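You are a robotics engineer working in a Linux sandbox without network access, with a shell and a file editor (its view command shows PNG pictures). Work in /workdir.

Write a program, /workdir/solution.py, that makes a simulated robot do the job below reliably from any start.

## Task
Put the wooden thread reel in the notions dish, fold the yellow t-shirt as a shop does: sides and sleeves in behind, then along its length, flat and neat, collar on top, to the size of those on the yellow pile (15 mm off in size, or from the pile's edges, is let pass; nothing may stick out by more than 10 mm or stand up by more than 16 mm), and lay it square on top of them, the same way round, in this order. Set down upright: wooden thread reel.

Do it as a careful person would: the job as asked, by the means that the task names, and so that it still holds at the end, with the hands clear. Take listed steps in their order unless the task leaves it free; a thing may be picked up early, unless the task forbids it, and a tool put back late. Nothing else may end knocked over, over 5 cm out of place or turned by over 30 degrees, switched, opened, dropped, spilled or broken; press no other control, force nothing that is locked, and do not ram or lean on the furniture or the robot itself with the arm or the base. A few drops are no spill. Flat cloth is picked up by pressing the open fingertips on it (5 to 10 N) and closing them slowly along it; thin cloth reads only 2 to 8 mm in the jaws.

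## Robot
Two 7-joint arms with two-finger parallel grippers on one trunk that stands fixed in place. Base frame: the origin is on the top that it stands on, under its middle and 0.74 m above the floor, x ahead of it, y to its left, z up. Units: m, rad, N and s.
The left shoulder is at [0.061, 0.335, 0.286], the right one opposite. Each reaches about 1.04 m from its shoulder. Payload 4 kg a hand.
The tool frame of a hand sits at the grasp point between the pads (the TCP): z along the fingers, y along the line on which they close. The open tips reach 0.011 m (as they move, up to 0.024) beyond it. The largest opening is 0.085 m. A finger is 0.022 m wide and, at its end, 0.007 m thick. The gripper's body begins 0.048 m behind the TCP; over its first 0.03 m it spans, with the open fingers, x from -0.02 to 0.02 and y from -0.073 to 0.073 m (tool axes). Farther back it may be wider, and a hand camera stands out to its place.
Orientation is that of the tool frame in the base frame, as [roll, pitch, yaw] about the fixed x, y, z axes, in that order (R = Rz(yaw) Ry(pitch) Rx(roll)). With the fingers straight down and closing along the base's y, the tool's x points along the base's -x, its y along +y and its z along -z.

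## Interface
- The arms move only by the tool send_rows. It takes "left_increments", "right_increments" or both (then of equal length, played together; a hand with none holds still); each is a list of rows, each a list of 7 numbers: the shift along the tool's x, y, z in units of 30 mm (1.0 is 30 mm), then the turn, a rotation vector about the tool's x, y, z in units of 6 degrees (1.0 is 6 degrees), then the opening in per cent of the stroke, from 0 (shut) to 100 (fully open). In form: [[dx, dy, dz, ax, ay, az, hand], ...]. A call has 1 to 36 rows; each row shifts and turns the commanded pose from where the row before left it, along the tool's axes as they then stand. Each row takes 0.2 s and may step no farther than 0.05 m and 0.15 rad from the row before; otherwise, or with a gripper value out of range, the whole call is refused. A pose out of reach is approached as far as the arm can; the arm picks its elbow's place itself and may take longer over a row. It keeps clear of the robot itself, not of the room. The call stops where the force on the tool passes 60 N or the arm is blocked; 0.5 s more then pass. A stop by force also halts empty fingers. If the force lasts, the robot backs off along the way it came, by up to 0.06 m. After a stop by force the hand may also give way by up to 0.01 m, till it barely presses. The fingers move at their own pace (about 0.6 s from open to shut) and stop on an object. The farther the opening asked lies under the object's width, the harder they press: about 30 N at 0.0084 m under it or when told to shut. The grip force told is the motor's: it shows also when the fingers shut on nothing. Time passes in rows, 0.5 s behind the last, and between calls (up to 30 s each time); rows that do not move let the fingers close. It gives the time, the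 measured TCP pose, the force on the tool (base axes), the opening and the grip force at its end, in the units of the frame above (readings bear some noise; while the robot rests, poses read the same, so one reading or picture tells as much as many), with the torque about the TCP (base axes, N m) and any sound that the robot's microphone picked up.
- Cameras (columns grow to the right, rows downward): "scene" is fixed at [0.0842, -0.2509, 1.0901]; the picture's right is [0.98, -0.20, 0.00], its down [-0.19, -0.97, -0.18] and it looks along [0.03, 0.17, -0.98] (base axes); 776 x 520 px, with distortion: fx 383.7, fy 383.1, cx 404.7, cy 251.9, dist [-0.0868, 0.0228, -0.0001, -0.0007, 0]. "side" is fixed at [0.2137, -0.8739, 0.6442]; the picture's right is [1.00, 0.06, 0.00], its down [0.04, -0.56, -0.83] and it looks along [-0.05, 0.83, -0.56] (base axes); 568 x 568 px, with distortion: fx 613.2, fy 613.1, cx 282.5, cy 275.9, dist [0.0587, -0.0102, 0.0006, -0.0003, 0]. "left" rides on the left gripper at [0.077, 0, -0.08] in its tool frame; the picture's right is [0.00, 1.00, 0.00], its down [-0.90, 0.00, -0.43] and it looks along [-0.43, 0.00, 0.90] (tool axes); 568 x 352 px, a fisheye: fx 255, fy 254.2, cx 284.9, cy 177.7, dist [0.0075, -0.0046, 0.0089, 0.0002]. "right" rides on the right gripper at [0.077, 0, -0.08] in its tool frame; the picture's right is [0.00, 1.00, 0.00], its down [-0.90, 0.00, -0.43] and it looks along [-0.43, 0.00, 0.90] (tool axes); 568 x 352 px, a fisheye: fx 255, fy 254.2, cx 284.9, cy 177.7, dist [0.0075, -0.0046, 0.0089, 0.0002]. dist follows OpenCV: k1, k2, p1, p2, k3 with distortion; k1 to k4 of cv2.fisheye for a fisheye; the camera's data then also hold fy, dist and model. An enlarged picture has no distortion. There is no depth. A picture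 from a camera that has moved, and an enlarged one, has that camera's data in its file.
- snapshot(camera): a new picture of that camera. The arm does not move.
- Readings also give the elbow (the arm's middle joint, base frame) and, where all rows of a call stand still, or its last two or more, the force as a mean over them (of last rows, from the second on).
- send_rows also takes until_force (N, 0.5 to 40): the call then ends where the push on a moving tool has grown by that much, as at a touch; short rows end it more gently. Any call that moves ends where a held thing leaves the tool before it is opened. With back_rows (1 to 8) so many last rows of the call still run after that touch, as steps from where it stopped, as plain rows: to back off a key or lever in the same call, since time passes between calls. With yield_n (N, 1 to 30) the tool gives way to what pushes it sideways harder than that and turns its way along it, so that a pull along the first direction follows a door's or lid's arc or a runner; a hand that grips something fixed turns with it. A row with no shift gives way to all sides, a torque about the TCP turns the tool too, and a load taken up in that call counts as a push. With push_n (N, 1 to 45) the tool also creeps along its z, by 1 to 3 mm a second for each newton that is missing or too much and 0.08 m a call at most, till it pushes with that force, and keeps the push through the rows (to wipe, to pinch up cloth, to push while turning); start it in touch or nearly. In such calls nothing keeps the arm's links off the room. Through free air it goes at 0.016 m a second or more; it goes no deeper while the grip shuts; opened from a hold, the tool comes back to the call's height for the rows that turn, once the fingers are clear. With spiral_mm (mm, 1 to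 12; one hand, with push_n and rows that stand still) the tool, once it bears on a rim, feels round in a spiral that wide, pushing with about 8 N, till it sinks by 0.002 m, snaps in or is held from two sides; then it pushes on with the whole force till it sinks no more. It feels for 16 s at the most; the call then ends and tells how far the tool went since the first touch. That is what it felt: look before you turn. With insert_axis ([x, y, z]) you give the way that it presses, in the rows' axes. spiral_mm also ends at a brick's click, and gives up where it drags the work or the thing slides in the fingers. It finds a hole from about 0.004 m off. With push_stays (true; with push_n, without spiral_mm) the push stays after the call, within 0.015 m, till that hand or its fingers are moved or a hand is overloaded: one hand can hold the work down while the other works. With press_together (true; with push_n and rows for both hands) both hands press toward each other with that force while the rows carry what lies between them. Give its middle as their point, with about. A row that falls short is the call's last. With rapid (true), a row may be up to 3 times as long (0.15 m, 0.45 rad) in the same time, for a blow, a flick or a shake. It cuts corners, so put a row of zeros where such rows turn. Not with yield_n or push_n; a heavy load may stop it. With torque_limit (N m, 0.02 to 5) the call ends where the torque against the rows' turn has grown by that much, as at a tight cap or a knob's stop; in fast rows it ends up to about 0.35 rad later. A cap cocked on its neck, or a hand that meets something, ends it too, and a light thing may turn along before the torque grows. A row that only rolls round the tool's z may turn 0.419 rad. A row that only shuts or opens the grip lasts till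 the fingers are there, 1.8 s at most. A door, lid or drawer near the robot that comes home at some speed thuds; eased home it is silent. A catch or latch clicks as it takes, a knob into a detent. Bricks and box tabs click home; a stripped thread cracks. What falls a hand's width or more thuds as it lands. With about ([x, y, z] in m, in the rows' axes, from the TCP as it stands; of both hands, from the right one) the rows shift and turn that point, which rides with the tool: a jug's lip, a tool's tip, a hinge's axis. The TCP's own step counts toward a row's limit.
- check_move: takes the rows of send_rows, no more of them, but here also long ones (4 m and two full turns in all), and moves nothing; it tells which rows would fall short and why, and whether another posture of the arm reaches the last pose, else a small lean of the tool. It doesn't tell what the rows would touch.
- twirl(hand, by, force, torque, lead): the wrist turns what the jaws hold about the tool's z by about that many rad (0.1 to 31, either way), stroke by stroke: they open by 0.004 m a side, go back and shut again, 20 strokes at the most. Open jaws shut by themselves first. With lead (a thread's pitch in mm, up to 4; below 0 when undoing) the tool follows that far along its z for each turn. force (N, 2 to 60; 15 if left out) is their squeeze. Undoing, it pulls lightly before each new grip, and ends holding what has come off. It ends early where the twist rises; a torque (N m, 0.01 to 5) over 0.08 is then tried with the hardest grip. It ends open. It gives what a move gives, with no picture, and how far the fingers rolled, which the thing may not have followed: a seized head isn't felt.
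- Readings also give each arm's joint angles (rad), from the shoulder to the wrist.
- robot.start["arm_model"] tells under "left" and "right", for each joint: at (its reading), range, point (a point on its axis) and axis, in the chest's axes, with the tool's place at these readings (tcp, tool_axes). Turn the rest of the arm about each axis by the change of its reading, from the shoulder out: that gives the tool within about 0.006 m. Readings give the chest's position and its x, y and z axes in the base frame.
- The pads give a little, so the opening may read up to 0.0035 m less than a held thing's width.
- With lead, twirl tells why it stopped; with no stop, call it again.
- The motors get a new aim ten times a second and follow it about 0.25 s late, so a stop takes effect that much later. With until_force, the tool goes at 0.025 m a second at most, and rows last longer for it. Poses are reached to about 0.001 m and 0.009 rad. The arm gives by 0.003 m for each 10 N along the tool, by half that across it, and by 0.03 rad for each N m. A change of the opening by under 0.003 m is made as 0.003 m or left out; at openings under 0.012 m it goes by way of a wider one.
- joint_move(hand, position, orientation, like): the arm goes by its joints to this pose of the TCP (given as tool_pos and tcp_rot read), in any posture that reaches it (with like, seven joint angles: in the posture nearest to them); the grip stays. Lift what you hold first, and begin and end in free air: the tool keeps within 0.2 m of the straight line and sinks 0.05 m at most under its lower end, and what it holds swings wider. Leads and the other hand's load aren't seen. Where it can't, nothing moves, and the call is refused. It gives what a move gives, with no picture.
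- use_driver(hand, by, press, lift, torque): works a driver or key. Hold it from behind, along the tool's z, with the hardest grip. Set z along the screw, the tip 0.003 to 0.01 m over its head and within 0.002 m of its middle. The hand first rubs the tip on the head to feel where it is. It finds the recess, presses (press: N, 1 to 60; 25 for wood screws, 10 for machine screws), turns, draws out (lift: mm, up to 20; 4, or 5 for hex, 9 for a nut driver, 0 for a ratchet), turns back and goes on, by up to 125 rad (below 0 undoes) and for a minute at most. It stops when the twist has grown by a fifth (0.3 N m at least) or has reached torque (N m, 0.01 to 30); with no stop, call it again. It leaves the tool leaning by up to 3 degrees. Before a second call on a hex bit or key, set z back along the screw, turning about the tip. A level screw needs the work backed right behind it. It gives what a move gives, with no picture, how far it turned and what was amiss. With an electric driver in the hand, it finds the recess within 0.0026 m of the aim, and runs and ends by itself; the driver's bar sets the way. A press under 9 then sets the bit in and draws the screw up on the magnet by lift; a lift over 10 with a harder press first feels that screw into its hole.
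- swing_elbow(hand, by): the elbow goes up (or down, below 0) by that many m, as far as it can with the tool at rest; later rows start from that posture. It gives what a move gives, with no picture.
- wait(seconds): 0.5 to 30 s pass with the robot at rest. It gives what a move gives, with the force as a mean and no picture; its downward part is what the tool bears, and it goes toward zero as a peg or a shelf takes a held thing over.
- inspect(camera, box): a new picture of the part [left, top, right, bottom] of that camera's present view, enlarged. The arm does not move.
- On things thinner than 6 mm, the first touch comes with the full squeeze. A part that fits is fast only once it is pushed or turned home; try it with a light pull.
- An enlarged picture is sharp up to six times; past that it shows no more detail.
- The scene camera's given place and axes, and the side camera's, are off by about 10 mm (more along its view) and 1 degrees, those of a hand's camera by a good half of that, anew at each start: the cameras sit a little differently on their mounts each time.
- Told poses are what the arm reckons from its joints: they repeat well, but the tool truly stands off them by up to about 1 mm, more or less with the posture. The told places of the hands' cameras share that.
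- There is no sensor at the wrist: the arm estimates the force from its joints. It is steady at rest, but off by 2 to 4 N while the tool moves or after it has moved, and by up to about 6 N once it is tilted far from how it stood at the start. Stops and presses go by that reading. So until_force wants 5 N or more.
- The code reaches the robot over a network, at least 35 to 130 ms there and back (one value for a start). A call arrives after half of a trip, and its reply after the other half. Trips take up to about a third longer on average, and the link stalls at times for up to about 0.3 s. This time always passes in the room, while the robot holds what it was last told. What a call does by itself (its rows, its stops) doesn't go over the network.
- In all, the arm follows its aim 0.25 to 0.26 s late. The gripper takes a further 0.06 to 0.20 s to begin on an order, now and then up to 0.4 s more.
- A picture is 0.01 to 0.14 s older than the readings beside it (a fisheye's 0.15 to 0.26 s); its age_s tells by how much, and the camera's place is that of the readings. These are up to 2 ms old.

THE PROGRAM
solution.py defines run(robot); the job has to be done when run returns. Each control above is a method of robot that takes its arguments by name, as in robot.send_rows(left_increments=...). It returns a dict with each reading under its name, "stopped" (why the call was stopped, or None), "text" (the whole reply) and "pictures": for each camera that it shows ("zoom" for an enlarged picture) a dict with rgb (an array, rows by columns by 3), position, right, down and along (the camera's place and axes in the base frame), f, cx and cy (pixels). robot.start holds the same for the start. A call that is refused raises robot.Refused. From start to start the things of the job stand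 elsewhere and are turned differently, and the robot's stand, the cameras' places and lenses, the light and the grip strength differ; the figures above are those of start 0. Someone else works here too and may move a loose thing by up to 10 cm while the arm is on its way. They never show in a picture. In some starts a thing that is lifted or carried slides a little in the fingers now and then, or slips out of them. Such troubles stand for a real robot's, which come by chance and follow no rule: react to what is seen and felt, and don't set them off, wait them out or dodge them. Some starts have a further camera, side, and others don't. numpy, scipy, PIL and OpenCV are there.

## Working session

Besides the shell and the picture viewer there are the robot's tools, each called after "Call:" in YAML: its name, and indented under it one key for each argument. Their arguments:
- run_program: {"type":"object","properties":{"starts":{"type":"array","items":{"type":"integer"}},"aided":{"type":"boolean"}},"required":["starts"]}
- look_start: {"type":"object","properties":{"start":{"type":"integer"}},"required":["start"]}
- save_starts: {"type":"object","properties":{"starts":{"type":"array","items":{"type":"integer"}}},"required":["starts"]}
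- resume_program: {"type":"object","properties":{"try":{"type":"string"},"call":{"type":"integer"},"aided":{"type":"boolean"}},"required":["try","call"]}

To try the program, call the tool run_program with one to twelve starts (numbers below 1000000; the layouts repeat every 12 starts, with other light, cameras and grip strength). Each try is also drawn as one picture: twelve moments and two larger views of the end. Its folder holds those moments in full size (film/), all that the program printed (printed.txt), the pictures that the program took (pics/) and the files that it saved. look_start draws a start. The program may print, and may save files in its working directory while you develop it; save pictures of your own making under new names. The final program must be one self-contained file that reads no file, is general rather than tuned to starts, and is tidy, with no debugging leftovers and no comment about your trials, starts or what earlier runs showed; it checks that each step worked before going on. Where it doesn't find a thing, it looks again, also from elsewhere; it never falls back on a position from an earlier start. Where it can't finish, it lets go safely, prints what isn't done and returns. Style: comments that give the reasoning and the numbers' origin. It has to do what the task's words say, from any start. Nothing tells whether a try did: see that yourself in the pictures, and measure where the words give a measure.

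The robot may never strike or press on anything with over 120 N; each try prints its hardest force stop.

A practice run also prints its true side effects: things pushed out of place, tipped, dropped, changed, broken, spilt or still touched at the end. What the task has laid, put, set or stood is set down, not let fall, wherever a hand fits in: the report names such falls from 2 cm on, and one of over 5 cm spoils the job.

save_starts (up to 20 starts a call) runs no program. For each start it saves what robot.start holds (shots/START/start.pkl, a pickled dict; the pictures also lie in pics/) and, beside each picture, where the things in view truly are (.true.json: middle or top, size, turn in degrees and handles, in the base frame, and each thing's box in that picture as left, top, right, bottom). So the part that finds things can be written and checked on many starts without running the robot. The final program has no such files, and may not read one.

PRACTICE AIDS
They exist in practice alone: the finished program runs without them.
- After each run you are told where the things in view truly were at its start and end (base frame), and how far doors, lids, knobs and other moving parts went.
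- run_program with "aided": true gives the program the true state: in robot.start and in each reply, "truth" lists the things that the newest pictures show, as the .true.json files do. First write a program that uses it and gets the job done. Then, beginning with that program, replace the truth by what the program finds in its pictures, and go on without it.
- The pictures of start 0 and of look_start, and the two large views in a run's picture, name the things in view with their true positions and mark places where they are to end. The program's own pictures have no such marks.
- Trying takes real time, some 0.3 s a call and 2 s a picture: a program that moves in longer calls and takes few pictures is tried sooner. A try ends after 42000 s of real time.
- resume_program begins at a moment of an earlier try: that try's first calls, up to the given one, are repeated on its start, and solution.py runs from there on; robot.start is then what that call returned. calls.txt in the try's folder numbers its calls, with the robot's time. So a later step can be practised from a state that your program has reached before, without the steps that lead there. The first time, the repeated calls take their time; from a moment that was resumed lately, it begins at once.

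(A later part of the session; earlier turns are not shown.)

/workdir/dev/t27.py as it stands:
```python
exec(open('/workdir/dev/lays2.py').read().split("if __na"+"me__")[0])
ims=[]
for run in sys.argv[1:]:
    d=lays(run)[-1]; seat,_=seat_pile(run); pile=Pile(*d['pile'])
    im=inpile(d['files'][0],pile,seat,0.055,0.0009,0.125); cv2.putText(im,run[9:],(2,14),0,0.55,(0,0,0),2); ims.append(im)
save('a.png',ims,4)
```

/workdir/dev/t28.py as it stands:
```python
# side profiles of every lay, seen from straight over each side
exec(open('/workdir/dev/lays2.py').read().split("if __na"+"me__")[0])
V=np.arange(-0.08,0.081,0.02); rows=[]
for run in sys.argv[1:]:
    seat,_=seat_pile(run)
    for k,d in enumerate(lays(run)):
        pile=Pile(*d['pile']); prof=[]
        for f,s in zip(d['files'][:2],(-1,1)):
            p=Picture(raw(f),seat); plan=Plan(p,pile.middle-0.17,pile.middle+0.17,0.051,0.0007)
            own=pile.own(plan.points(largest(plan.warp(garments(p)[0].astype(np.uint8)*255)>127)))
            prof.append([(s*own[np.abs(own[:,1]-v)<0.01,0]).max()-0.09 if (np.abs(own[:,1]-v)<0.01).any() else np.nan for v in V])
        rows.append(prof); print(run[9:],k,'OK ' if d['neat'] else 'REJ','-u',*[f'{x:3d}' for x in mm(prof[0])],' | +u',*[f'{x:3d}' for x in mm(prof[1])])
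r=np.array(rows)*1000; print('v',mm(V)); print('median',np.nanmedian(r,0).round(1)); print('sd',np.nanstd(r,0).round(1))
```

Call:
run_program:
  starts: [84,85,86,87,88,89,90,91,92,93,94,95]

```text
start 84: the program ran to its end; ended at 409 s after 199 calls; force stops 0; side effects: none; picture: runs/055_start84/film.png
truly, at the start (base frame, m): wooden thread reel middle [0.192, 0.326, 0.025], turned 66.0 degrees; notions dish top [0.297, 0.296, 0.004], turned 75.0 degrees; yellow t-shirt middle [0.242, -0.264, 0.029], its own corners (two of the hem, then the upper outer ends) [[0.301, -0.241, 0.002], [0.281, -0.305, 0.002], [0.249, -0.35, 0.004], [0.218, -0.237, 0.001]], the middle of its top edge [0.234, -0.325, 0.027], 22% lying open; folded yellow t-shirt middle [0.192, 0.058, 0.03], turned 111.0 degrees
truly, at the end (base frame, m): wooden thread reel middle [0.294, 0.296, 0.029], turned 61.0 degrees; notions dish top [0.297, 0.296, 0.004], turned 75.0 degrees; yellow t-shirt middle [0.199, 0.064, 0.05], its own corners (two of the hem, then the upper outer ends) [[0.133, -0.011, 0.043], [0.093, 0.084, 0.049], [0.186, 0.032, 0.046], [0.142, 0.083, 0.058]], the middle of its top edge [0.105, 0.029, 0.042], 31% lying open; notions dish middle [0.297, 0.296, 0.014], turned 75.0 degrees; folded yellow t-shirt middle [0.192, 0.058, 0.03], turned 111.0 degrees; folded yellow t-shirt middle [0.196, 0.063, 0.01], turned 109.0 degrees
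truly, parts that move: red bobbins drawer slides from 0 (shut) to 129 (open) mm: 0 at the start, 0 to 0 on the way, 0 at the end; red thread drawer slides from 0 (shut) to 129 (open) mm: 0 at the start, 0 to 0 on the way, 0 at the end; red beads drawer slides from 0 (shut) to 129 (open) mm: 0 at the start, 0 to 0 on the way, 0 at the end; red buttons drawer slides from 0 (shut) to 129 (open) mm: 0 at the start, 0 to 0 on the way, 0 at the end; pink beads drawer slides from 0 (shut) to 129 (open) mm: 0 at the start, 0 to 0 on the way, 0 at the end; pink buttons drawer slides from 0 (shut) to 129 (open) mm: 0 at the start, 0 to 0 on the way, 0 at the end; pink thread drawer slides from 0 (shut) to 129 (open) mm: 0 at the start, 0 to 0 on the way, 0 at the end; dress form torso turns from 0 (shut) to 360 (open) degrees: -0 at the start, -0 to -0 on the way, -0 at the end

start 85: the program ran to its end; ended at 477 s after 247 calls; force stops 0; side effects: none; picture: runs/055_start85/film.png
truly, at the start (base frame, m): wooden thread reel middle [0.17, 0.37, 0.025], turned 100.0 degrees; notions dish top [0.284, 0.368, 0.004], turned 99.0 degrees; yellow t-shirt middle [0.216, -0.143, 0.029], its own corners (two of the hem, then the upper outer ends) [[0.271, -0.112, 0.002], [0.26, -0.178, 0.002], [0.234, -0.227, 0.004], [0.189, -0.119, 0.001]], the middle of its top edge [0.216, -0.204, 0.027], 22% lying open; red bobbins drawer middle [0.195, 0.6, 0.354], slid to 0.0 (shut 0.0, open 0.129); red thread drawer middle [0.195, 0.6, 0.262], slid to 0.0 (shut 0.0, open 0.129); red beads drawer middle [0.195, 0.6, 0.17], slid to 0.0 (shut 0.0, open 0.129); folded yellow t-shirt middle [0.228, 0.125, 0.03], turned 74.0 degrees; pink thread drawer middle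 [0.195, 0.715, 0.262], slid to 0.0 (shut 0.0, open 0.129); notions dish middle [0.284, 0.368, 0.014], turned 99.0 degrees; folded yellow t-shirt middle [0.238, 0.131, 0.01], turned 71.0 degrees; red buttons drawer middle [0.195, 0.6, 0.078], slid to 0.0 (shut 0.0, open 0.129); pink beads drawer middle [0.195, 0.715, 0.17], slid to 0.0 (shut 0.0, open 0.129); pink buttons drawer middle [0.195, 0.715, 0.078], slid to 0.0 (shut 0.0, open 0.129)
truly, at the end (base frame, m): wooden thread reel middle [0.275, 0.369, 0.029], turned 100.0 degrees; notions dish top [0.284, 0.368, 0.004], turned 99.0 degrees; yellow t-shirt middle [0.237, 0.123, 0.053], its own corners (two of the hem, then the upper outer ends) [[0.14, 0.104, 0.045], [0.185, 0.158, 0.045], [0.189, 0.105, 0.05], [0.226, 0.179, 0.062]], the middle of its top edge [0.129, 0.151, 0.041], 29% lying open; folded yellow t-shirt middle [0.228, 0.125, 0.03], turned 74.0 degrees; folded yellow t-shirt middle [0.238, 0.131, 0.01], turned 71.0 degrees; notions dish middle [0.284, 0.368, 0.014], turned 99.0 degrees
truly, parts that move: red bobbins drawer slides from 0 (shut) to 129 (open) mm: 0 at the start, 0 to 0 on the way, 0 at the end; red thread drawer slides from 0 (shut) to 129 (open) mm: 0 at the start, 0 to 0 on the way, 0 at the end; red beads drawer slides from 0 (shut) to 129 (open) mm: 0 at the start, 0 to 0 on the way, 0 at the end; pink thread drawer slides from 0 (shut) to 129 (open) mm: 0 at the start, 0 to 0 on the way, 0 at the end; red buttons drawer slides from 0 (shut) to 129 (open) mm: 0 at the start, 0 to 0 on the way, 0 at the end; pink beads drawer slides from 0 (shut) to 129 (open) mm: 0 at the start, 0 to 0 on the way, 0 at the end; pink buttons drawer slides from 0 (shut) to 129 (open)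 mm: 0 at the start, 0 to 0 on the way, 0 at the end; dress form torso turns from 0 (shut) to 360 (open) degrees: -0 at the start, -0 to -0 on the way, -0 at the end
Trying again: the fingers get no firm hold of the cloth.

start 86: the program ran to its end; ended at 718 s after 341 calls; force stops 0; side effects: none; picture: runs/055_start86/film.png
truly, at the start (base frame, m): wooden thread reel middle [0.176, 0.341, 0.025], turned 52.0 degrees; notions dish top [0.313, 0.348, 0.004], turned 57.0 degrees; yellow t-shirt middle [0.193, -0.18, 0.029], its own corners (two of the hem, then the upper outer ends) [[0.248, -0.148, 0.002], [0.237, -0.214, 0.002], [0.212, -0.264, 0.004], [0.165, -0.157, 0.001]], the middle of its top edge [0.194, -0.242, 0.027], 21% lying open; folded yellow t-shirt middle [0.218, 0.117, 0.03], turned 105.0 degrees; folded yellow t-shirt middle [0.222, 0.121, 0.01], turned 102.0 degrees
truly, at the end (base frame, m): wooden thread reel middle [0.308, 0.347, 0.029], turned 52.0 degrees; notions dish top [0.313, 0.348, 0.004], turned 57.0 degrees; yellow t-shirt middle [0.227, 0.123, 0.052], its own corners (two of the hem, then the upper outer ends) [[0.158, 0.05, 0.042], [0.147, 0.133, 0.048], [0.212, 0.087, 0.049], [0.174, 0.177, 0.059]], the middle of its top edge [0.119, 0.097, 0.042], 28% lying open; notions dish middle [0.313, 0.348, 0.014], turned 57.0 degrees; folded yellow t-shirt middle [0.218, 0.117, 0.03], turned 105.0 degrees; folded yellow t-shirt middle [0.222, 0.121, 0.01], turned 102.0 degrees
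truly, parts that move: red bobbins drawer slides from 0 (shut) to 129 (open) mm: 0 at the start, 0 to 0 on the way, 0 at the end; red thread drawer slides from 0 (shut) to 129 (open) mm: 0 at the start, 0 to 0 on the way, 0 at the end; red beads drawer slides from 0 (shut) to 129 (open) mm: 0 at the start, 0 to 0 on the way, 0 at the end; red buttons drawer slides from 0 (shut) to 129 (open) mm: 0 at the start, 0 to 0 on the way, 0 at the end; pink beads drawer slides from 0 (shut) to 129 (open) mm: 0 at the start, 0 to 0 on the way, 0 at the end; pink buttons drawer slides from 0 (shut) to 129 (open) mm: 0 at the start, 0 to 0 on the way, 0 at the end; pink thread drawer slides from 0 (shut) to 129 (open) mm: 0 at the start, 0 to 0 on the way, 0 at the end; pink bobbins drawer slides from 0 (shut) to 129 (open) mm: 0 at the start, 0 to 0 on the way, 0 at the end
Trying again: the fingers get no firm hold of the cloth.
Trying again: stopped in row 24 (left hand): the held thing left the tool; the commanded pose is now the measured one.

start 87: the program ran to its end; ended at 564 s after 271 calls; force stops 0; side effects: none; picture: runs/055_start87/film.png
truly, at the start (base frame, m): wooden thread reel middle [0.192, 0.322, 0.025], turned 50.0 degrees; notions dish top [0.296, 0.346, 0.004], turned 110.0 degrees; yellow t-shirt middle [0.266, -0.247, 0.029], its own corners (two of the hem, then the upper outer ends) [[0.327, -0.231, 0.002], [0.3, -0.292, 0.002], [0.263, -0.333, 0.004], [0.245, -0.217, 0.001]], the middle of its top edge [0.251, -0.307, 0.027], 21% lying open; folded yellow t-shirt middle [0.19, 0.102, 0.03], turned 72.0 degrees; folded yellow t-shirt middle [0.201, 0.108, 0.01], turned 69.0 degrees
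truly, at the end (base frame, m): wooden thread reel middle [0.294, 0.347, 0.029], turned 59.0 degrees; notions dish top [0.296, 0.346, 0.004], turned 110.0 degrees; yellow t-shirt middle [0.196, 0.1, 0.051], its own corners (two of the hem, then the upper outer ends) [[0.089, 0.07, 0.043], [0.119, 0.159, 0.045], [0.159, 0.089, 0.046], [0.194, 0.149, 0.058]], the middle of its top edge [0.097, 0.125, 0.042], 29% lying open; notions dish middle [0.296, 0.346, 0.014], turned 110.0 degrees; folded yellow t-shirt middle [0.19, 0.102, 0.03], turned 72.0 degrees; folded yellow t-shirt middle [0.201, 0.108, 0.01], turned 69.0 degrees
truly, parts that move: red thread drawer slides from 0 (shut) to 129 (open) mm: 0 at the start, 0 to 0 on the way, 0 at the end; red beads drawer slides from 0 (shut) to 129 (open) mm: 0 at the start, 0 to 0 on the way, 0 at the end; red bobbins drawer slides from 0 (shut) to 129 (open) mm: 0 at the start, 0 to 0 on the way, 0 at the end; red buttons drawer slides from 0 (shut) to 129 (open) mm: 0 at the start, 0 to 0 on the way, 0 at the end; pink beads drawer slides from 0 (shut) to 129 (open) mm: 0 at the start, 0 to 0 on the way, 0 at the end; pink buttons drawer slides from 0 (shut) to 129 (open) mm: 0 at the start, 0 to 0 on the way, 0 at the end; pink thread drawer slides from 0 (shut) to 129 (open) mm: 0 at the start, 0 to 0 on the way, 0 at the end; dress form torso turns from 0 (shut) to 360 (open) degrees: -0 at the start, -0 to -0 on the way, -0 at the end

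start 88: the program ran to its end; ended at 559 s after 265 calls; force stops 0; side effects: none; picture: runs/055_start88/film.png
truly, at the start (base frame, m): wooden thread reel middle [0.17, 0.362, 0.025], turned 81.0 degrees; notions dish top [0.338, 0.361, 0.004], turned 90.0 degrees; yellow t-shirt middle [0.244, -0.195, 0.029], its own corners (two of the hem, then the upper outer ends) [[0.301, -0.166, 0.002], [0.287, -0.232, 0.002], [0.26, -0.28, 0.004], [0.218, -0.171, 0.001]], the middle of its top edge [0.242, -0.257, 0.027], 21% lying open; folded yellow t-shirt middle [0.228, 0.122, 0.03], turned 98.0 degrees; folded yellow t-shirt middle [0.233, 0.127, 0.01], turned 96.0 degrees
truly, at the end (base frame, m): wooden thread reel middle [0.335, 0.359, 0.029], turned 78.0 degrees; notions dish top [0.338, 0.361, 0.004], turned 90.0 degrees; yellow t-shirt middle [0.234, 0.125, 0.052], its own corners (two of the hem, then the upper outer ends) [[0.141, 0.053, 0.042], [0.136, 0.154, 0.047], [0.249, 0.129, 0.047], [0.199, 0.175, 0.06]], the middle of its top edge [0.136, 0.116, 0.044], 29% lying open; folded yellow t-shirt middle [0.228, 0.122, 0.03], turned 98.0 degrees; notions dish middle [0.338, 0.361, 0.014], turned 90.0 degrees; folded yellow t-shirt middle [0.233, 0.127, 0.01], turned 96.0 degrees
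truly, parts that move: red bobbins drawer slides from 0 (shut) to 129 (open) mm: 0 at the start, 0 to 0 on the way, 0 at the end; red thread drawer slides from 0 (shut) to 129 (open) mm: 0 at the start, 0 to 0 on the way, 0 at the end; red beads drawer slides from 0 (shut) to 129 (open) mm: 0 at the start, 0 to 0 on the way, 0 at the end; red buttons drawer slides from 0 (shut) to 129 (open) mm: 0 at the start, 0 to 0 on the way, 0 at the end; pink beads drawer slides from 0 (shut) to 129 (open) mm: 0 at the start, 0 to 0 on the way, 0 at the end; pink buttons drawer slides from 0 (shut) to 129 (open) mm: 0 at the start, 0 to 0 on the way, 0 at the end; pink thread drawer slides from 0 (shut) to 129 (open) mm: 0 at the start, 0 to 0 on the way, 0 at the end; pink bobbins drawer slides from 0 (shut) to 129 (open) mm: 0 at the start, 0 to 0 on the way, 0 at the end

start 89: the program ran to its end; ended at 400 s after 193 calls; force stops 0; side effects: none; picture: runs/055_start89/film.png
truly, at the start (base frame, m): wooden thread reel middle [0.151, 0.303, 0.025], turned 88.0 degrees; notions dish top [0.296, 0.332, 0.004], turned 80.0 degrees; yellow t-shirt middle [0.213, -0.28, 0.029], its own corners (two of the hem, then the upper outer ends) [[0.268, -0.249, 0.002], [0.257, -0.315, 0.002], [0.232, -0.364, 0.004], [0.185, -0.256, 0.001]], the middle of its top edge [0.213, -0.342, 0.027], 21% lying open; folded yellow t-shirt middle [0.186, 0.117, 0.03], turned 85.0 degrees
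truly, at the end (base frame, m): wooden thread reel middle [0.295, 0.331, 0.029], turned 106.0 degrees; notions dish top [0.296, 0.332, 0.004], turned 80.0 degrees; yellow t-shirt middle [0.189, 0.124, 0.052], its own corners (two of the hem, then the upper outer ends) [[0.096, 0.106, 0.042], [0.106, 0.17, 0.047], [0.186, 0.116, 0.045], [0.155, 0.175, 0.057]], the middle of its top edge [0.089, 0.137, 0.041], 28% lying open; notions dish middle [0.296, 0.332, 0.014], turned 80.0 degrees; folded yellow t-shirt middle [0.186, 0.117, 0.03], turned 85.0 degrees; folded yellow t-shirt middle [0.193, 0.124, 0.01], turned 82.0 degrees
truly, parts that move: red bobbins drawer slides from 0 (shut) to 129 (open) mm: 0 at the start, 0 to 0 on the way, 0 at the end; red beads drawer slides from 0 (shut) to 129 (open) mm: 0 at the start, 0 to 0 on the way, 0 at the end; red thread drawer slides from 0 (shut) to 129 (open) mm: 0 at the start, 0 to 0 on the way, 0 at the end; red buttons drawer slides from 0 (shut) to 129 (open) mm: 0 at the start, 0 to 0 on the way, 0 at the end; pink beads drawer slides from 0 (shut) to 129 (open) mm: 0 at the start, 0 to 0 on the way, 0 at the end; pink buttons drawer slides from 0 (shut) to 129 (open) mm: 0 at the start, 0 to 0 on the way, 0 at the end; pink thread drawer slides from 0 (shut) to 129 (open) mm: 0 at the start, 0 to 0 on the way, 0 at the end; pink bobbins drawer slides from 0 (shut) to 129 (open) mm: 0 at the start, 0 to 0 on the way, 0 at the end

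start 90: the program ran to its end; ended at 559 s after 260 calls; force stops 0; side effects: none; picture: runs/055_start90/film.png
truly, at the start (base frame, m): wooden thread reel middle [0.192, 0.351, 0.025], turned 67.0 degrees; notions dish top [0.301, 0.334, 0.004], turned 78.0 degrees; yellow t-shirt middle [0.229, -0.22, 0.029], its own corners (two of the hem, then the upper outer ends) [[0.284, -0.189, 0.002], [0.273, -0.255, 0.002], [0.248, -0.304, 0.004], [0.201, -0.196, 0.001]], the middle of its top edge [0.229, -0.282, 0.027], 21% lying open; folded yellow t-shirt middle [0.228, 0.133, 0.03], turned 84.0 degrees; folded yellow t-shirt middle [0.235, 0.14, 0.01], turned 81.0 degrees; notions dish middle [0.301, 0.334, 0.014], turned 78.0 degrees
truly, at the end (base frame, m): wooden thread reel middle [0.298, 0.333, 0.029], turned 58.0 degrees; notions dish top [0.301, 0.334, 0.004], turned 78.0 degrees; yellow t-shirt middle [0.243, 0.135, 0.051], its own corners (two of the hem, then the upper outer ends) [[0.147, 0.112, 0.048], [0.154, 0.184, 0.048], [0.227, 0.104, 0.052], [0.214, 0.203, 0.055]], the middle of its top edge [0.141, 0.141, 0.043], 29% lying open; folded yellow t-shirt middle [0.228, 0.133, 0.03], turned 84.0 degrees; notions dish middle [0.301, 0.334, 0.014], turned 78.0 degrees; folded yellow t-shirt middle [0.235, 0.14, 0.01], turned 81.0 degrees
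truly, parts that move: red thread drawer slides from 0 (shut) to 129 (open) mm: 0 at the start, 0 to 0 on the way, 0 at the end; red beads drawer slides from 0 (shut) to 129 (open) mm: 0 at the start, 0 to 0 on the way, 0 at the end; red bobbins drawer slides from 0 (shut) to 129 (open) mm: 0 at the start, 0 to 0 on the way, 0 at the end; red buttons drawer slides from 0 (shut) to 129 (open) mm: 0 at the start, 0 to 0 on the way, 0 at the end; pink beads drawer slides from 0 (shut) to 129 (open) mm: 0 at the start, 0 to 0 on the way, 0 at the end; pink buttons drawer slides from 0 (shut) to 129 (open) mm: 0 at the start, 0 to 0 on the way, 0 at the end; pink thread drawer slides from 0 (shut) to 129 (open) mm: 0 at the start, 0 to 0 on the way, 0 at the end; dress form torso turns from 0 (shut) to 360 (open) degrees: -0 at the start, -0 to -0 on the way, -0 at the end

start 91: the program ran to its end; ended at 538 s after 257 calls; force stops 0; side effects: none; picture: runs/055_start91/film.png
truly, at the start (base frame, m): wooden thread reel middle [0.154, 0.346, 0.025], turned 106.0 degrees; notions dish top [0.332, 0.311, 0.004], turned 111.0 degrees; yellow t-shirt middle [0.264, -0.218, 0.029], its own corners (two of the hem, then the upper outer ends) [[0.327, -0.212, 0.002], [0.29, -0.268, 0.002], [0.247, -0.303, 0.004], [0.248, -0.186, 0.001]], the middle of its top edge [0.239, -0.275, 0.027], 22% lying open; folded yellow t-shirt middle [0.201, 0.101, 0.03], turned 97.0 degrees; folded yellow t-shirt middle [0.205, 0.106, 0.01], turned 94.0 degrees; notions dish middle [0.332, 0.311, 0.014], turned 111.0 degrees
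truly, at the end (base frame, m): wooden thread reel middle [0.33, 0.311, 0.029], turned 95.0 degrees; notions dish top [0.332, 0.311, 0.004], turned 111.0 degrees; yellow t-shirt middle [0.211, 0.103, 0.051], its own corners (two of the hem, then the upper outer ends) [[0.114, 0.066, 0.044], [0.127, 0.135, 0.047], [0.186, 0.083, 0.045], [0.172, 0.151, 0.054]], the middle of its top edge [0.11, 0.084, 0.045], 29% lying open; notions dish middle [0.332, 0.311, 0.014], turned 111.0 degrees; folded yellow t-shirt middle [0.201, 0.101, 0.03], turned 97.0 degrees; folded yellow t-shirt middle [0.205, 0.106, 0.01], turned 94.0 degrees
truly, parts that move: red bobbins drawer slides from 0 (shut) to 129 (open) mm: 0 at the start, 0 to 0 on the way, 0 at the end; red thread drawer slides from 0 (shut) to 129 (open) mm: 0 at the start, 0 to 0 on the way, 0 at the end; red beads drawer slides from 0 (shut) to 129 (open) mm: 0 at the start, 0 to 0 on the way, 0 at the end; red buttons drawer slides from 0 (shut) to 129 (open) mm: 0 at the start, 0 to 0 on the way, 0 at the end; pink beads drawer slides from 0 (shut) to 129 (open) mm: 0 at the start, 0 to 0 on the way, 0 at the end; pink buttons drawer slides from 0 (shut) to 129 (open) mm: 0 at the start, 0 to 0 on the way, 0 at the end; pink thread drawer slides from 0 (shut) to 129 (open) mm: 0 at the start, 0 to 0 on the way, 0 at the end; dress form torso turns from 0 (shut) to 360 (open) degrees: -0 at the start, -0 to -0 on the way, -0 at the end

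start 92: the program ran to its end; ended at 484 s after 235 calls; force stops 0; side effects: none; picture: runs/055_start92/film.png
truly, at the start (base frame, m): wooden thread reel middle [0.185, 0.371, 0.025], turned 68.0 degrees; notions dish top [0.29, 0.344, 0.004], turned 158.0 degrees; yellow t-shirt middle [0.169, -0.186, 0.029], its own corners (two of the hem, then the upper outer ends) [[0.218, -0.145, 0.002], [0.22, -0.212, 0.002], [0.204, -0.265, 0.004], [0.138, -0.169, 0.001]], the middle of its top edge [0.182, -0.247, 0.027], 22% lying open; folded yellow t-shirt middle [0.246, 0.087, 0.03], turned 92.0 degrees; folded yellow t-shirt middle [0.25, 0.094, 0.01], turned 89.0 degrees; notions dish middle [0.29, 0.344, 0.014], turned 158.0 degrees
truly, at the end (base frame, m): wooden thread reel middle [0.287, 0.343, 0.029], turned 55.0 degrees; notions dish top [0.29, 0.344, 0.004], turned 158.0 degrees; yellow t-shirt middle [0.249, 0.086, 0.051], its own corners (two of the hem, then the upper outer ends) [[0.156, 0.046, 0.043], [0.16, 0.125, 0.051], [0.228, 0.063, 0.048], [0.195, 0.129, 0.055]], the middle of its top edge [0.149, 0.079, 0.043], 29% lying open; folded yellow t-shirt middle [0.246, 0.087, 0.03], turned 92.0 degrees; notions dish middle [0.29, 0.344, 0.014], turned 158.0 degrees; folded yellow t-shirt middle [0.25, 0.094, 0.01], turned 89.0 degrees
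truly, parts that move: red bobbins drawer slides from 0 (shut) to 129 (open) mm: 0 at the start, 0 to 0 on the way, 0 at the end; red thread drawer slides from 0 (shut) to 129 (open) mm: 0 at the start, 0 to 0 on the way, 0 at the end; red beads drawer slides from 0 (shut) to 129 (open) mm: 0 at the start, 0 to 0 on the way, 0 at the end; red buttons drawer slides from 0 (shut) to 129 (open) mm: 0 at the start, 0 to 0 on the way, 0 at the end; pink beads drawer slides from 0 (shut) to 129 (open) mm: 0 at the start, 0 to 0 on the way, 0 at the end; pink buttons drawer slides from 0 (shut) to 129 (open) mm: 0 at the start, 0 to 0 on the way, 0 at the end; pink thread drawer slides from 0 (shut) to 129 (open) mm: 0 at the start, 0 to 0 on the way, 0 at the end; dress form torso turns from 0 (shut) to 360 (open) degrees: -0 at the start, -0 to -0 on the way, -0 at the end
Trying again: the fingers get no firm hold of the cloth.

start 93: the program ran to its end; ended at 463 s after 235 calls; force stops 0; side effects: none; picture: runs/055_start93/film.png
truly, at the start (base frame, m): wooden thread reel middle [0.174, 0.385, 0.025], turned 64.0 degrees; notions dish top [0.284, 0.309, 0.004], turned 98.0 degrees; yellow t-shirt middle [0.271, -0.165, 0.029], its own corners (two of the hem, then the upper outer ends) [[0.334, -0.159, 0.002], [0.297, -0.215, 0.002], [0.254, -0.25, 0.004], [0.255, -0.133, 0.001]], the middle of its top edge [0.246, -0.222, 0.027], 21% lying open; folded yellow t-shirt middle [0.214, 0.108, 0.03], turned 67.0 degrees; folded yellow t-shirt middle [0.227, 0.113, 0.01], turned 64.0 degrees
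truly, at the end (base frame, m): wooden thread reel middle [0.283, 0.31, 0.029], turned 35.0 degrees; notions dish top [0.284, 0.309, 0.004], turned 98.0 degrees; yellow t-shirt middle [0.227, 0.103, 0.052], its own corners (two of the hem, then the upper outer ends) [[0.134, 0.118, 0.042], [0.188, 0.175, 0.05], [0.224, 0.111, 0.047], [0.213, 0.149, 0.057]], the middle of its top edge [0.116, 0.129, 0.042], 30% lying open; notions dish middle [0.284, 0.309, 0.014], turned 98.0 degrees; folded yellow t-shirt middle [0.214, 0.109, 0.03], turned 67.0 degrees; folded yellow t-shirt middle [0.227, 0.113, 0.01], turned 64.0 degrees
truly, parts that move: red beads drawer slides from 0 (shut) to 129 (open) mm: 0 at the start, 0 to 0 on the way, 0 at the end; red bobbins drawer slides from 0 (shut) to 129 (open) mm: 0 at the start, 0 to 0 on the way, 0 at the end; red thread drawer slides from 0 (shut) to 129 (open) mm: 0 at the start, 0 to 0 on the way, 0 at the end; red buttons drawer slides from 0 (shut) to 129 (open) mm: 0 at the start, 0 to 0 on the way, 0 at the end; pink beads drawer slides from 0 (shut) to 129 (open) mm: 0 at the start, 0 to 0 on the way, 0 at the end; pink buttons drawer slides from 0 (shut) to 129 (open) mm: 0 at the start, 0 to 0 on the way, 0 at the end; pink thread drawer slides from 0 (shut) to 129 (open) mm: 0 at the start, 0 to 0 on the way, 0 at the end; dress form torso turns from 0 (shut) to 360 (open) degrees: -0 at the start, -0 to -0 on the way, -0 at the end

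start 94: the program ran to its end; ended at 1455 s after 670 calls; force stops 0; side effects: none; picture: runs/055_start94/film.png
truly, at the start (base frame, m): wooden thread reel middle [0.171, 0.323, 0.025], turned 118.0 degrees; notions dish top [0.3, 0.354, 0.004], turned 111.0 degrees; yellow t-shirt middle [0.236, -0.138, 0.029], its own corners (two of the hem, then the upper outer ends) [[0.297, -0.122, 0.002], [0.27, -0.183, 0.002], [0.233, -0.224, 0.004], [0.215, -0.108, 0.001]], the middle of its top edge [0.221, -0.198, 0.027], 22% lying open; notions dish middle [0.3, 0.354, 0.014], turned 111.0 degrees; red thread drawer middle [0.195, 0.6, 0.262], slid to 0.0 (shut 0.0, open 0.129); red bobbins drawer middle [0.195, 0.6, 0.354], slid to 0.0 (shut 0.0, open 0.129); red beads drawer middle [0.195, 0.6, 0.17], slid to 0.0 (shut 0.0, open 0.129); folded yellow t-shirt middle [0.232, 0.095, 0.03], turned 61.0 degrees; red buttons drawer middle [0.195, 0.6, 0.078], slid to 0.0 (shut 0.0, open 0.129); folded yellow t-shirt middle [0.246, 0.097, 0.01], turned 58.0 degrees; pink thread drawer middle [0.195, 0.715, 0.262], slid to 0.0 (shut 0.0, open 0.129); pink bobbins drawer middle [0.195, 0.715, 0.354], slid to 0.0 (shut 0.0, open 0.129); pink beads drawer middle [0.195, 0.715, 0.17], slid to 0.0 (shut 0.0, open 0.129); pink buttons drawer middle [0.195, 0.715, 0.078], slid to 0.0 (shut 0.0, open 0.129)
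truly, at the end (base frame, m): wooden thread reel middle [0.298, 0.355, 0.029], turned 129.0 degrees; notions dish top [0.3, 0.354, 0.004], turned 111.0 degrees; yellow t-shirt middle [0.24, 0.094, 0.052], its own corners (two of the hem, then the upper outer ends) [[0.142, 0.106, 0.042], [0.194, 0.181, 0.05], [0.195, 0.082, 0.054], [0.238, 0.163, 0.059]], the middle of its top edge [0.147, 0.146, 0.042], 29% lying open; folded yellow t-shirt middle [0.232, 0.095, 0.03], turned 61.0 degrees; notions dish middle [0.3, 0.354, 0.014], turned 111.0 degrees; folded yellow t-shirt middle [0.246, 0.097, 0.01], turned 58.0 degrees
truly, parts that move: red thread drawer slides from 0 (shut) to 129 (open) mm: 0 at the start, 0 to 0 on the way, 0 at the end; red bobbins drawer slides from 0 (shut) to 129 (open) mm: 0 at the start, 0 to 0 on the way, 0 at the end; red beads drawer slides from 0 (shut) to 129 (open) mm: 0 at the start, 0 to 0 on the way, 0 at the end; red buttons drawer slides from 0 (shut) to 129 (open) mm: 0 at the start, 0 to 0 on the way, 0 at the end; pink thread drawer slides from 0 (shut) to 129 (open) mm: 0 at the start, 0 to 0 on the way, 0 at the end; pink bobbins drawer slides from 0 (shut) to 129 (open) mm: 0 at the start, 0 to 0 on the way, 0 at the end; pink beads drawer slides from 0 (shut) to 129 (open) mm: 0 at the start, 0 to 0 on the way, 0 at the end; pink buttons drawer slides from 0 (shut) to 129 (open) mm: 0 at the start, 0 to 0 on the way, 0 at the end
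Trying again: the shirt does not lie on the pile to measure.
Trying again: the shirt does not lie on the pile to measure.
Trying again: a place is out of reach.

start 95: the program ran to its end; ended at 655 s after 305 calls; force stops 0; side effects: none; picture: runs/055_start95/film.png
truly, at the start (base frame, m): wooden thread reel middle [0.207, 0.329, 0.025], turned 113.0 degrees; notions dish top [0.319, 0.324, 0.004], turned 121.0 degrees; yellow t-shirt middle [0.238, -0.216, 0.029], its own corners (two of the hem, then the upper outer ends) [[0.299, -0.199, 0.002], [0.273, -0.26, 0.002], [0.236, -0.302, 0.004], [0.217, -0.187, 0.001]], the middle of its top edge [0.224, -0.276, 0.027], 21% lying open; folded yellow t-shirt middle [0.237, 0.067, 0.03], turned 62.0 degrees; folded yellow t-shirt middle [0.251, 0.069, 0.01], turned 59.0 degrees; notions dish middle [0.319, 0.324, 0.014], turned 121.0 degrees
truly, at the end (base frame, m): wooden thread reel middle [0.315, 0.325, 0.029], turned 113.0 degrees; notions dish top [0.319, 0.324, 0.004], turned 121.0 degrees; yellow t-shirt middle [0.245, 0.068, 0.051], its own corners (two of the hem, then the upper outer ends) [[0.155, 0.068, 0.046], [0.184, 0.148, 0.048], [0.198, 0.056, 0.051], [0.242, 0.136, 0.057]], the middle of its top edge [0.154, 0.117, 0.043], 30% lying open; notions dish middle [0.319, 0.324, 0.014], turned 121.0 degrees; folded yellow t-shirt middle [0.237, 0.067, 0.03], turned 62.0 degrees; folded yellow t-shirt middle [0.251, 0.069, 0.01], turned 59.0 degrees
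truly, parts that move: red bobbins drawer slides from 0 (shut) to 129 (open) mm: 0 at the start, 0 to 0 on the way, 0 at the end; red thread drawer slides from 0 (shut) to 129 (open) mm: 0 at the start, 0 to 0 on the way, 0 at the end; red beads drawer slides from 0 (shut) to 129 (open) mm: 0 at the start, 0 to 0 on the way, 0 at the end; red buttons drawer slides from 0 (shut) to 129 (open) mm: 0 at the start, 0 to 0 on the way, 0 at the end; pink beads drawer slides from 0 (shut) to 129 (open) mm: 0 at the start, 0 to 0 on the way, 0 at the end; pink buttons drawer slides from 0 (shut) to 129 (open) mm: 0 at the start, 0 to 0 on the way, 0 at the end; pink thread drawer slides from 0 (shut) to 129 (open) mm: 0 at the start, 0 to 0 on the way, 0 at the end; dress form torso turns from 0 (shut) to 360 (open) degrees: -0 at the start, -0 to -0 on the way, -0 at the end
```

```bash
cd /workdir; cmp solution.py dev/final_055.py && echo same
(python3 dev/lays2.py 055_start8{4,5,6,7,8,9} > /tmp/a.txt 2>&1 &  python3 dev/lays2.py 055_start9{0,1,2,3,4,5} > /tmp/b.txt 2>&1; wait); sort /tmp/a.txt /tmp/b.txt; python3 dev/t28.py 055_start8{4,5,6,7,8,9} 055_start9{0,1,2,3,4,5}; python3 dev/t27.py 055_start8{4,5,6,7,8,9} 055_start9{0,1,2,3,4,5}
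```

```text
same
84 0 224 OK  over [4, -8, 1, 0] beyond [4, -1, 3, 2] bare [4, -13, -3, 1] print [-10, -52] med/top 0.0609 0.065 pile [193, 60] 111
85 0 277 OK  over [-3, -5, -4, 1] beyond [5, 6, -2, 1] bare [4, -8, -3, 2] print [-10, -44] med/top 0.0641 0.0722 pile [229, 126] 74
86 0 378 OK  over [-6, 2, -6, 1] beyond [3, 8, -1, 1] bare [3, -11, -2, 2] print [-17, -44] med/top 0.0621 0.0714 pile [216, 116] 105
87 0 303 OK  over [-1, -4, 6, -1] beyond [4, 4, 7, 2] bare [5, -6, -3, 2] print [-8, -56] med/top 0.0637 0.0694 pile [191, 104] 72
88 0 297 OK  over [2, -8, 0, -3] beyond [3, -2, 5, 2] bare [3, -11, -2, 1] print [-12, -53] med/top 0.0607 0.0692 pile [230, 122] 99
89 0 217 OK  over [8, -5, -7, -6] beyond [8, 4, -2, 2] bare [3, -9, -2, 1] print [-7, -47] med/top 0.0624 0.0685 pile [185, 118] 85
90 0 292 OK  over [-1, -6, -5, 4] beyond [4, 0, -1, 4] bare [3, -8, -2, 1] print [-11, -57] med/top 0.0603 0.0679 pile [227, 134] 84
91 0 287 OK  over [4, -4, -1, 3] beyond [5, 0, -1, 3] bare [3, -10, -3, 2] print [-19, -57] med/top 0.0604 0.0709 pile [202, 100] 97
92 0 264 OK  over [0, 3, 5, -4] beyond [3, 5, 6, 2] bare [3, -10, -2, 1] print [-18, -53] med/top 0.0612 0.0663 pile [247, 88] 92
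93 0 263 OK  over [0, -1, 4, 2] beyond [3, 2, 5, 2] bare [3, -6, -2, 1] print [-21, -58] med/top 0.0621 0.0694 pile [216, 109] 66
94 0 302 REJ over [9, -4, -2, 0] beyond [10, 1, -2, 1] bare [3, -6, -3, 2] print [-17, -53] med/top 0.0627 0.068 pile [231, 96] 61
94 1 470 REJ over [4, -4, 1, 1] beyond [4, 8, 1, 1] bare [3, -6, -3, 1] print None med/top 0.062 0.0707 pile [231, 96] 61
94 2 721 OK  over [2, -6, -5, 1] beyond [3, 5, -3, 1] bare [3, -7, -3, 1] print [-13, -48] med/top 0.0642 0.0694 pile [231, 96] 61
95 0 340 OK  over [2, -6, -3, 1] beyond [4, 4, -1, 2] bare [3, -6, -3, 1] print [-6, -50] med/top 0.0621 0.0661 pile [238, 69] 62
84 0 OK  -u  -3  -2   0   1   2   2   4   5   0  | +u  -2   1   4   4   6   5   5   6   5
85 0 OK  -u  -5  -5  -6  -4  -2  -1  -1  -3  -8  | +u  -5  -3   0   2   3   6   6   0  -4
86 0 OK  -u  -4  -5  -6  -4  -2  -1   1   1 -17  | +u  -5  -3   1   2   3   5   6  -1  -4
87 0 OK  -u  -6  -6  -2   1   5   8   8   9   6  | +u  -4  -2   2   3   4   6   5   0  -3
88 0 OK  -u  -4  -4  -4  -2  -1   1   5   7   6  | +u  -6  -3   0   2   3   5   5   1  -1
89 0 OK  -u  -5  -6  -7  -5  -2  -1  -1  -3 -12  | +u  -4  -1   0   4   7   8  10   9   1
90 0 OK  -u  -6  -6  -7  -3  -1   0   0   0 -11  | +u  -1  -2   1   2   3   5   6  -1 -10
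91 0 OK  -u  -3  -2  -2  -2  -2  -1  -1   0   0  | +u  -5  -3   1   3   4   5   6   5   0
92 0 OK  -u  -5  -4  -1   0   2   3   7   8   7  | +u  -6  -3   1   1   3   5   5   1   0
93 0 OK  -u  -5  -2   1   3   5   6   5   4   2  | +u  -6  -3   0   2   2   5   6  -3 -11
94 0 REJ -u  -6  -6  -6  -6  -4  -2  -1  -1  -2  | +u  -4  -2   1   4   4   7  10  13  11
94 1 REJ -u  -6  -5  -5  -3   0   2   3   2  -2  | +u  -4   0   1   2   5   5   5   5   3
94 2 OK  -u  -6  -7  -8  -5  -4  -2  -2  -3 -12  | +u  -6  -2   0   2   3   5   5   4   2
95 0 OK  -u  -6  -4  -3  -1  -1  -2   0   0 -13  | +u  -2  -1   2   3   4   6   5   2   1
v [-80, -60, -40, -20, 0, 20, 40, 60, 80]
median [[-5.  -4.9 -4.4 -2.5 -1.  -0.3  0.6  0.8 -2.1]
 [-4.7 -2.2  0.7  2.2  3.5  5.3  5.5  1.7 -0.4]]
sd [[1.1 1.6 2.8 2.6 2.8 2.9 3.3 3.9 7.7]
 [1.5 1.2 0.9 0.8 1.2 0.9 1.6 4.2 5.4]]
```

View /workdir/pics/a.png

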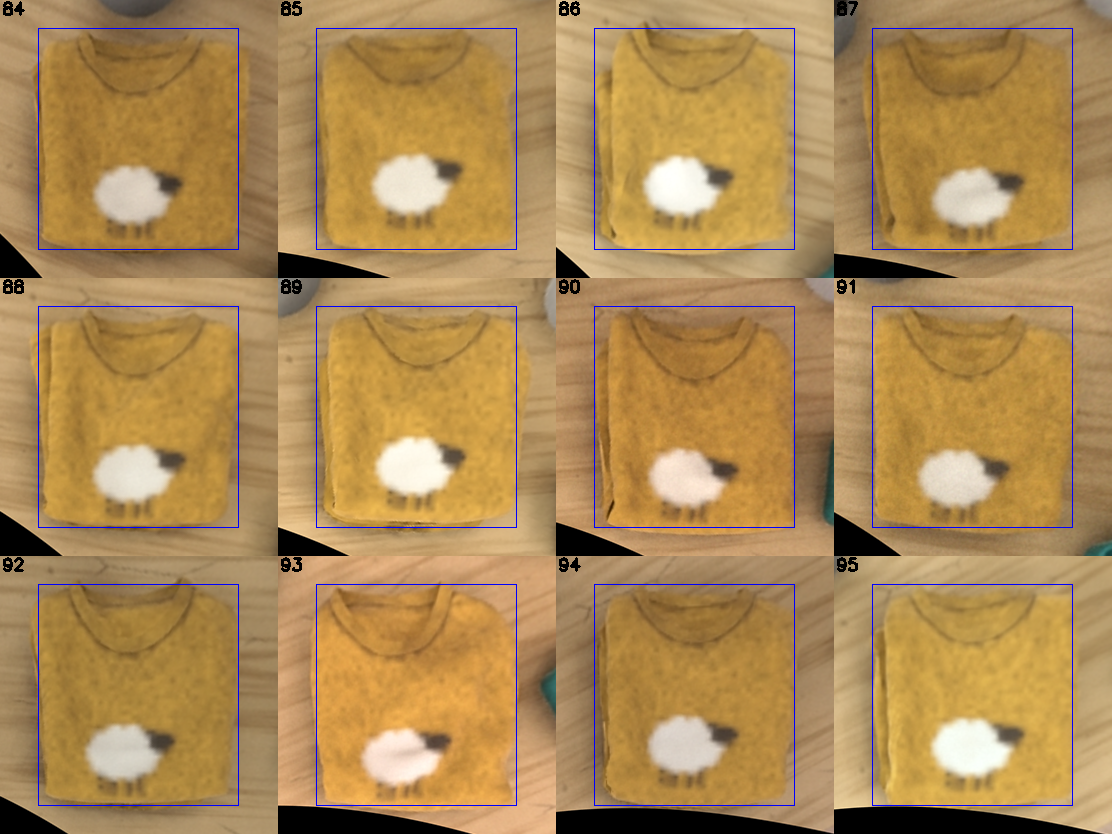

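```bash
cd /workdir && cmp solution.py dev/final_055.py && echo same && wc -l solution.py && python3 -m py_compile solution.py && echo compiles && grep -nE "open\(|pickle|truth|imwrite|\.save\(|np\.load|imread" solution.py | head; ls -d runs/055* ; ls runs/055_start94 runs/055_start86; for s in 85 86 92 94; do echo "== $s"; cat runs/055_start$s/printed.txt; done
```

```text
same
1639 solution.py
compiles
runs/055_start84
runs/055_start85
runs/055_start86
runs/055_start87
runs/055_start88
runs/055_start89
runs/055_start90
runs/055_start91
runs/055_start92
runs/055_start93
runs/055_start94
runs/055_start95
runs/055_start86:
calls.txt
film
film.png
lays2.pkl
pics
printed.txt
seat.pkl
solution.py

runs/055_start94:
calls.txt
film
film.png
lays2.pkl
pics
printed.txt
seat.pkl
solution.py
== 85
Trying again: the fingers get no firm hold of the cloth.
== 86
Trying again: the fingers get no firm hold of the cloth.
Trying again: stopped in row 24 (left hand): the held thing left the tool; the commanded pose is now the measured one.
== 92
Trying again: the fingers get no firm hold of the cloth.
== 94
Trying again: the shirt does not lie on the pile to measure.
Trying again: the shirt does not lie on the pile to measure.
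Trying again: a place is out of reach.
```

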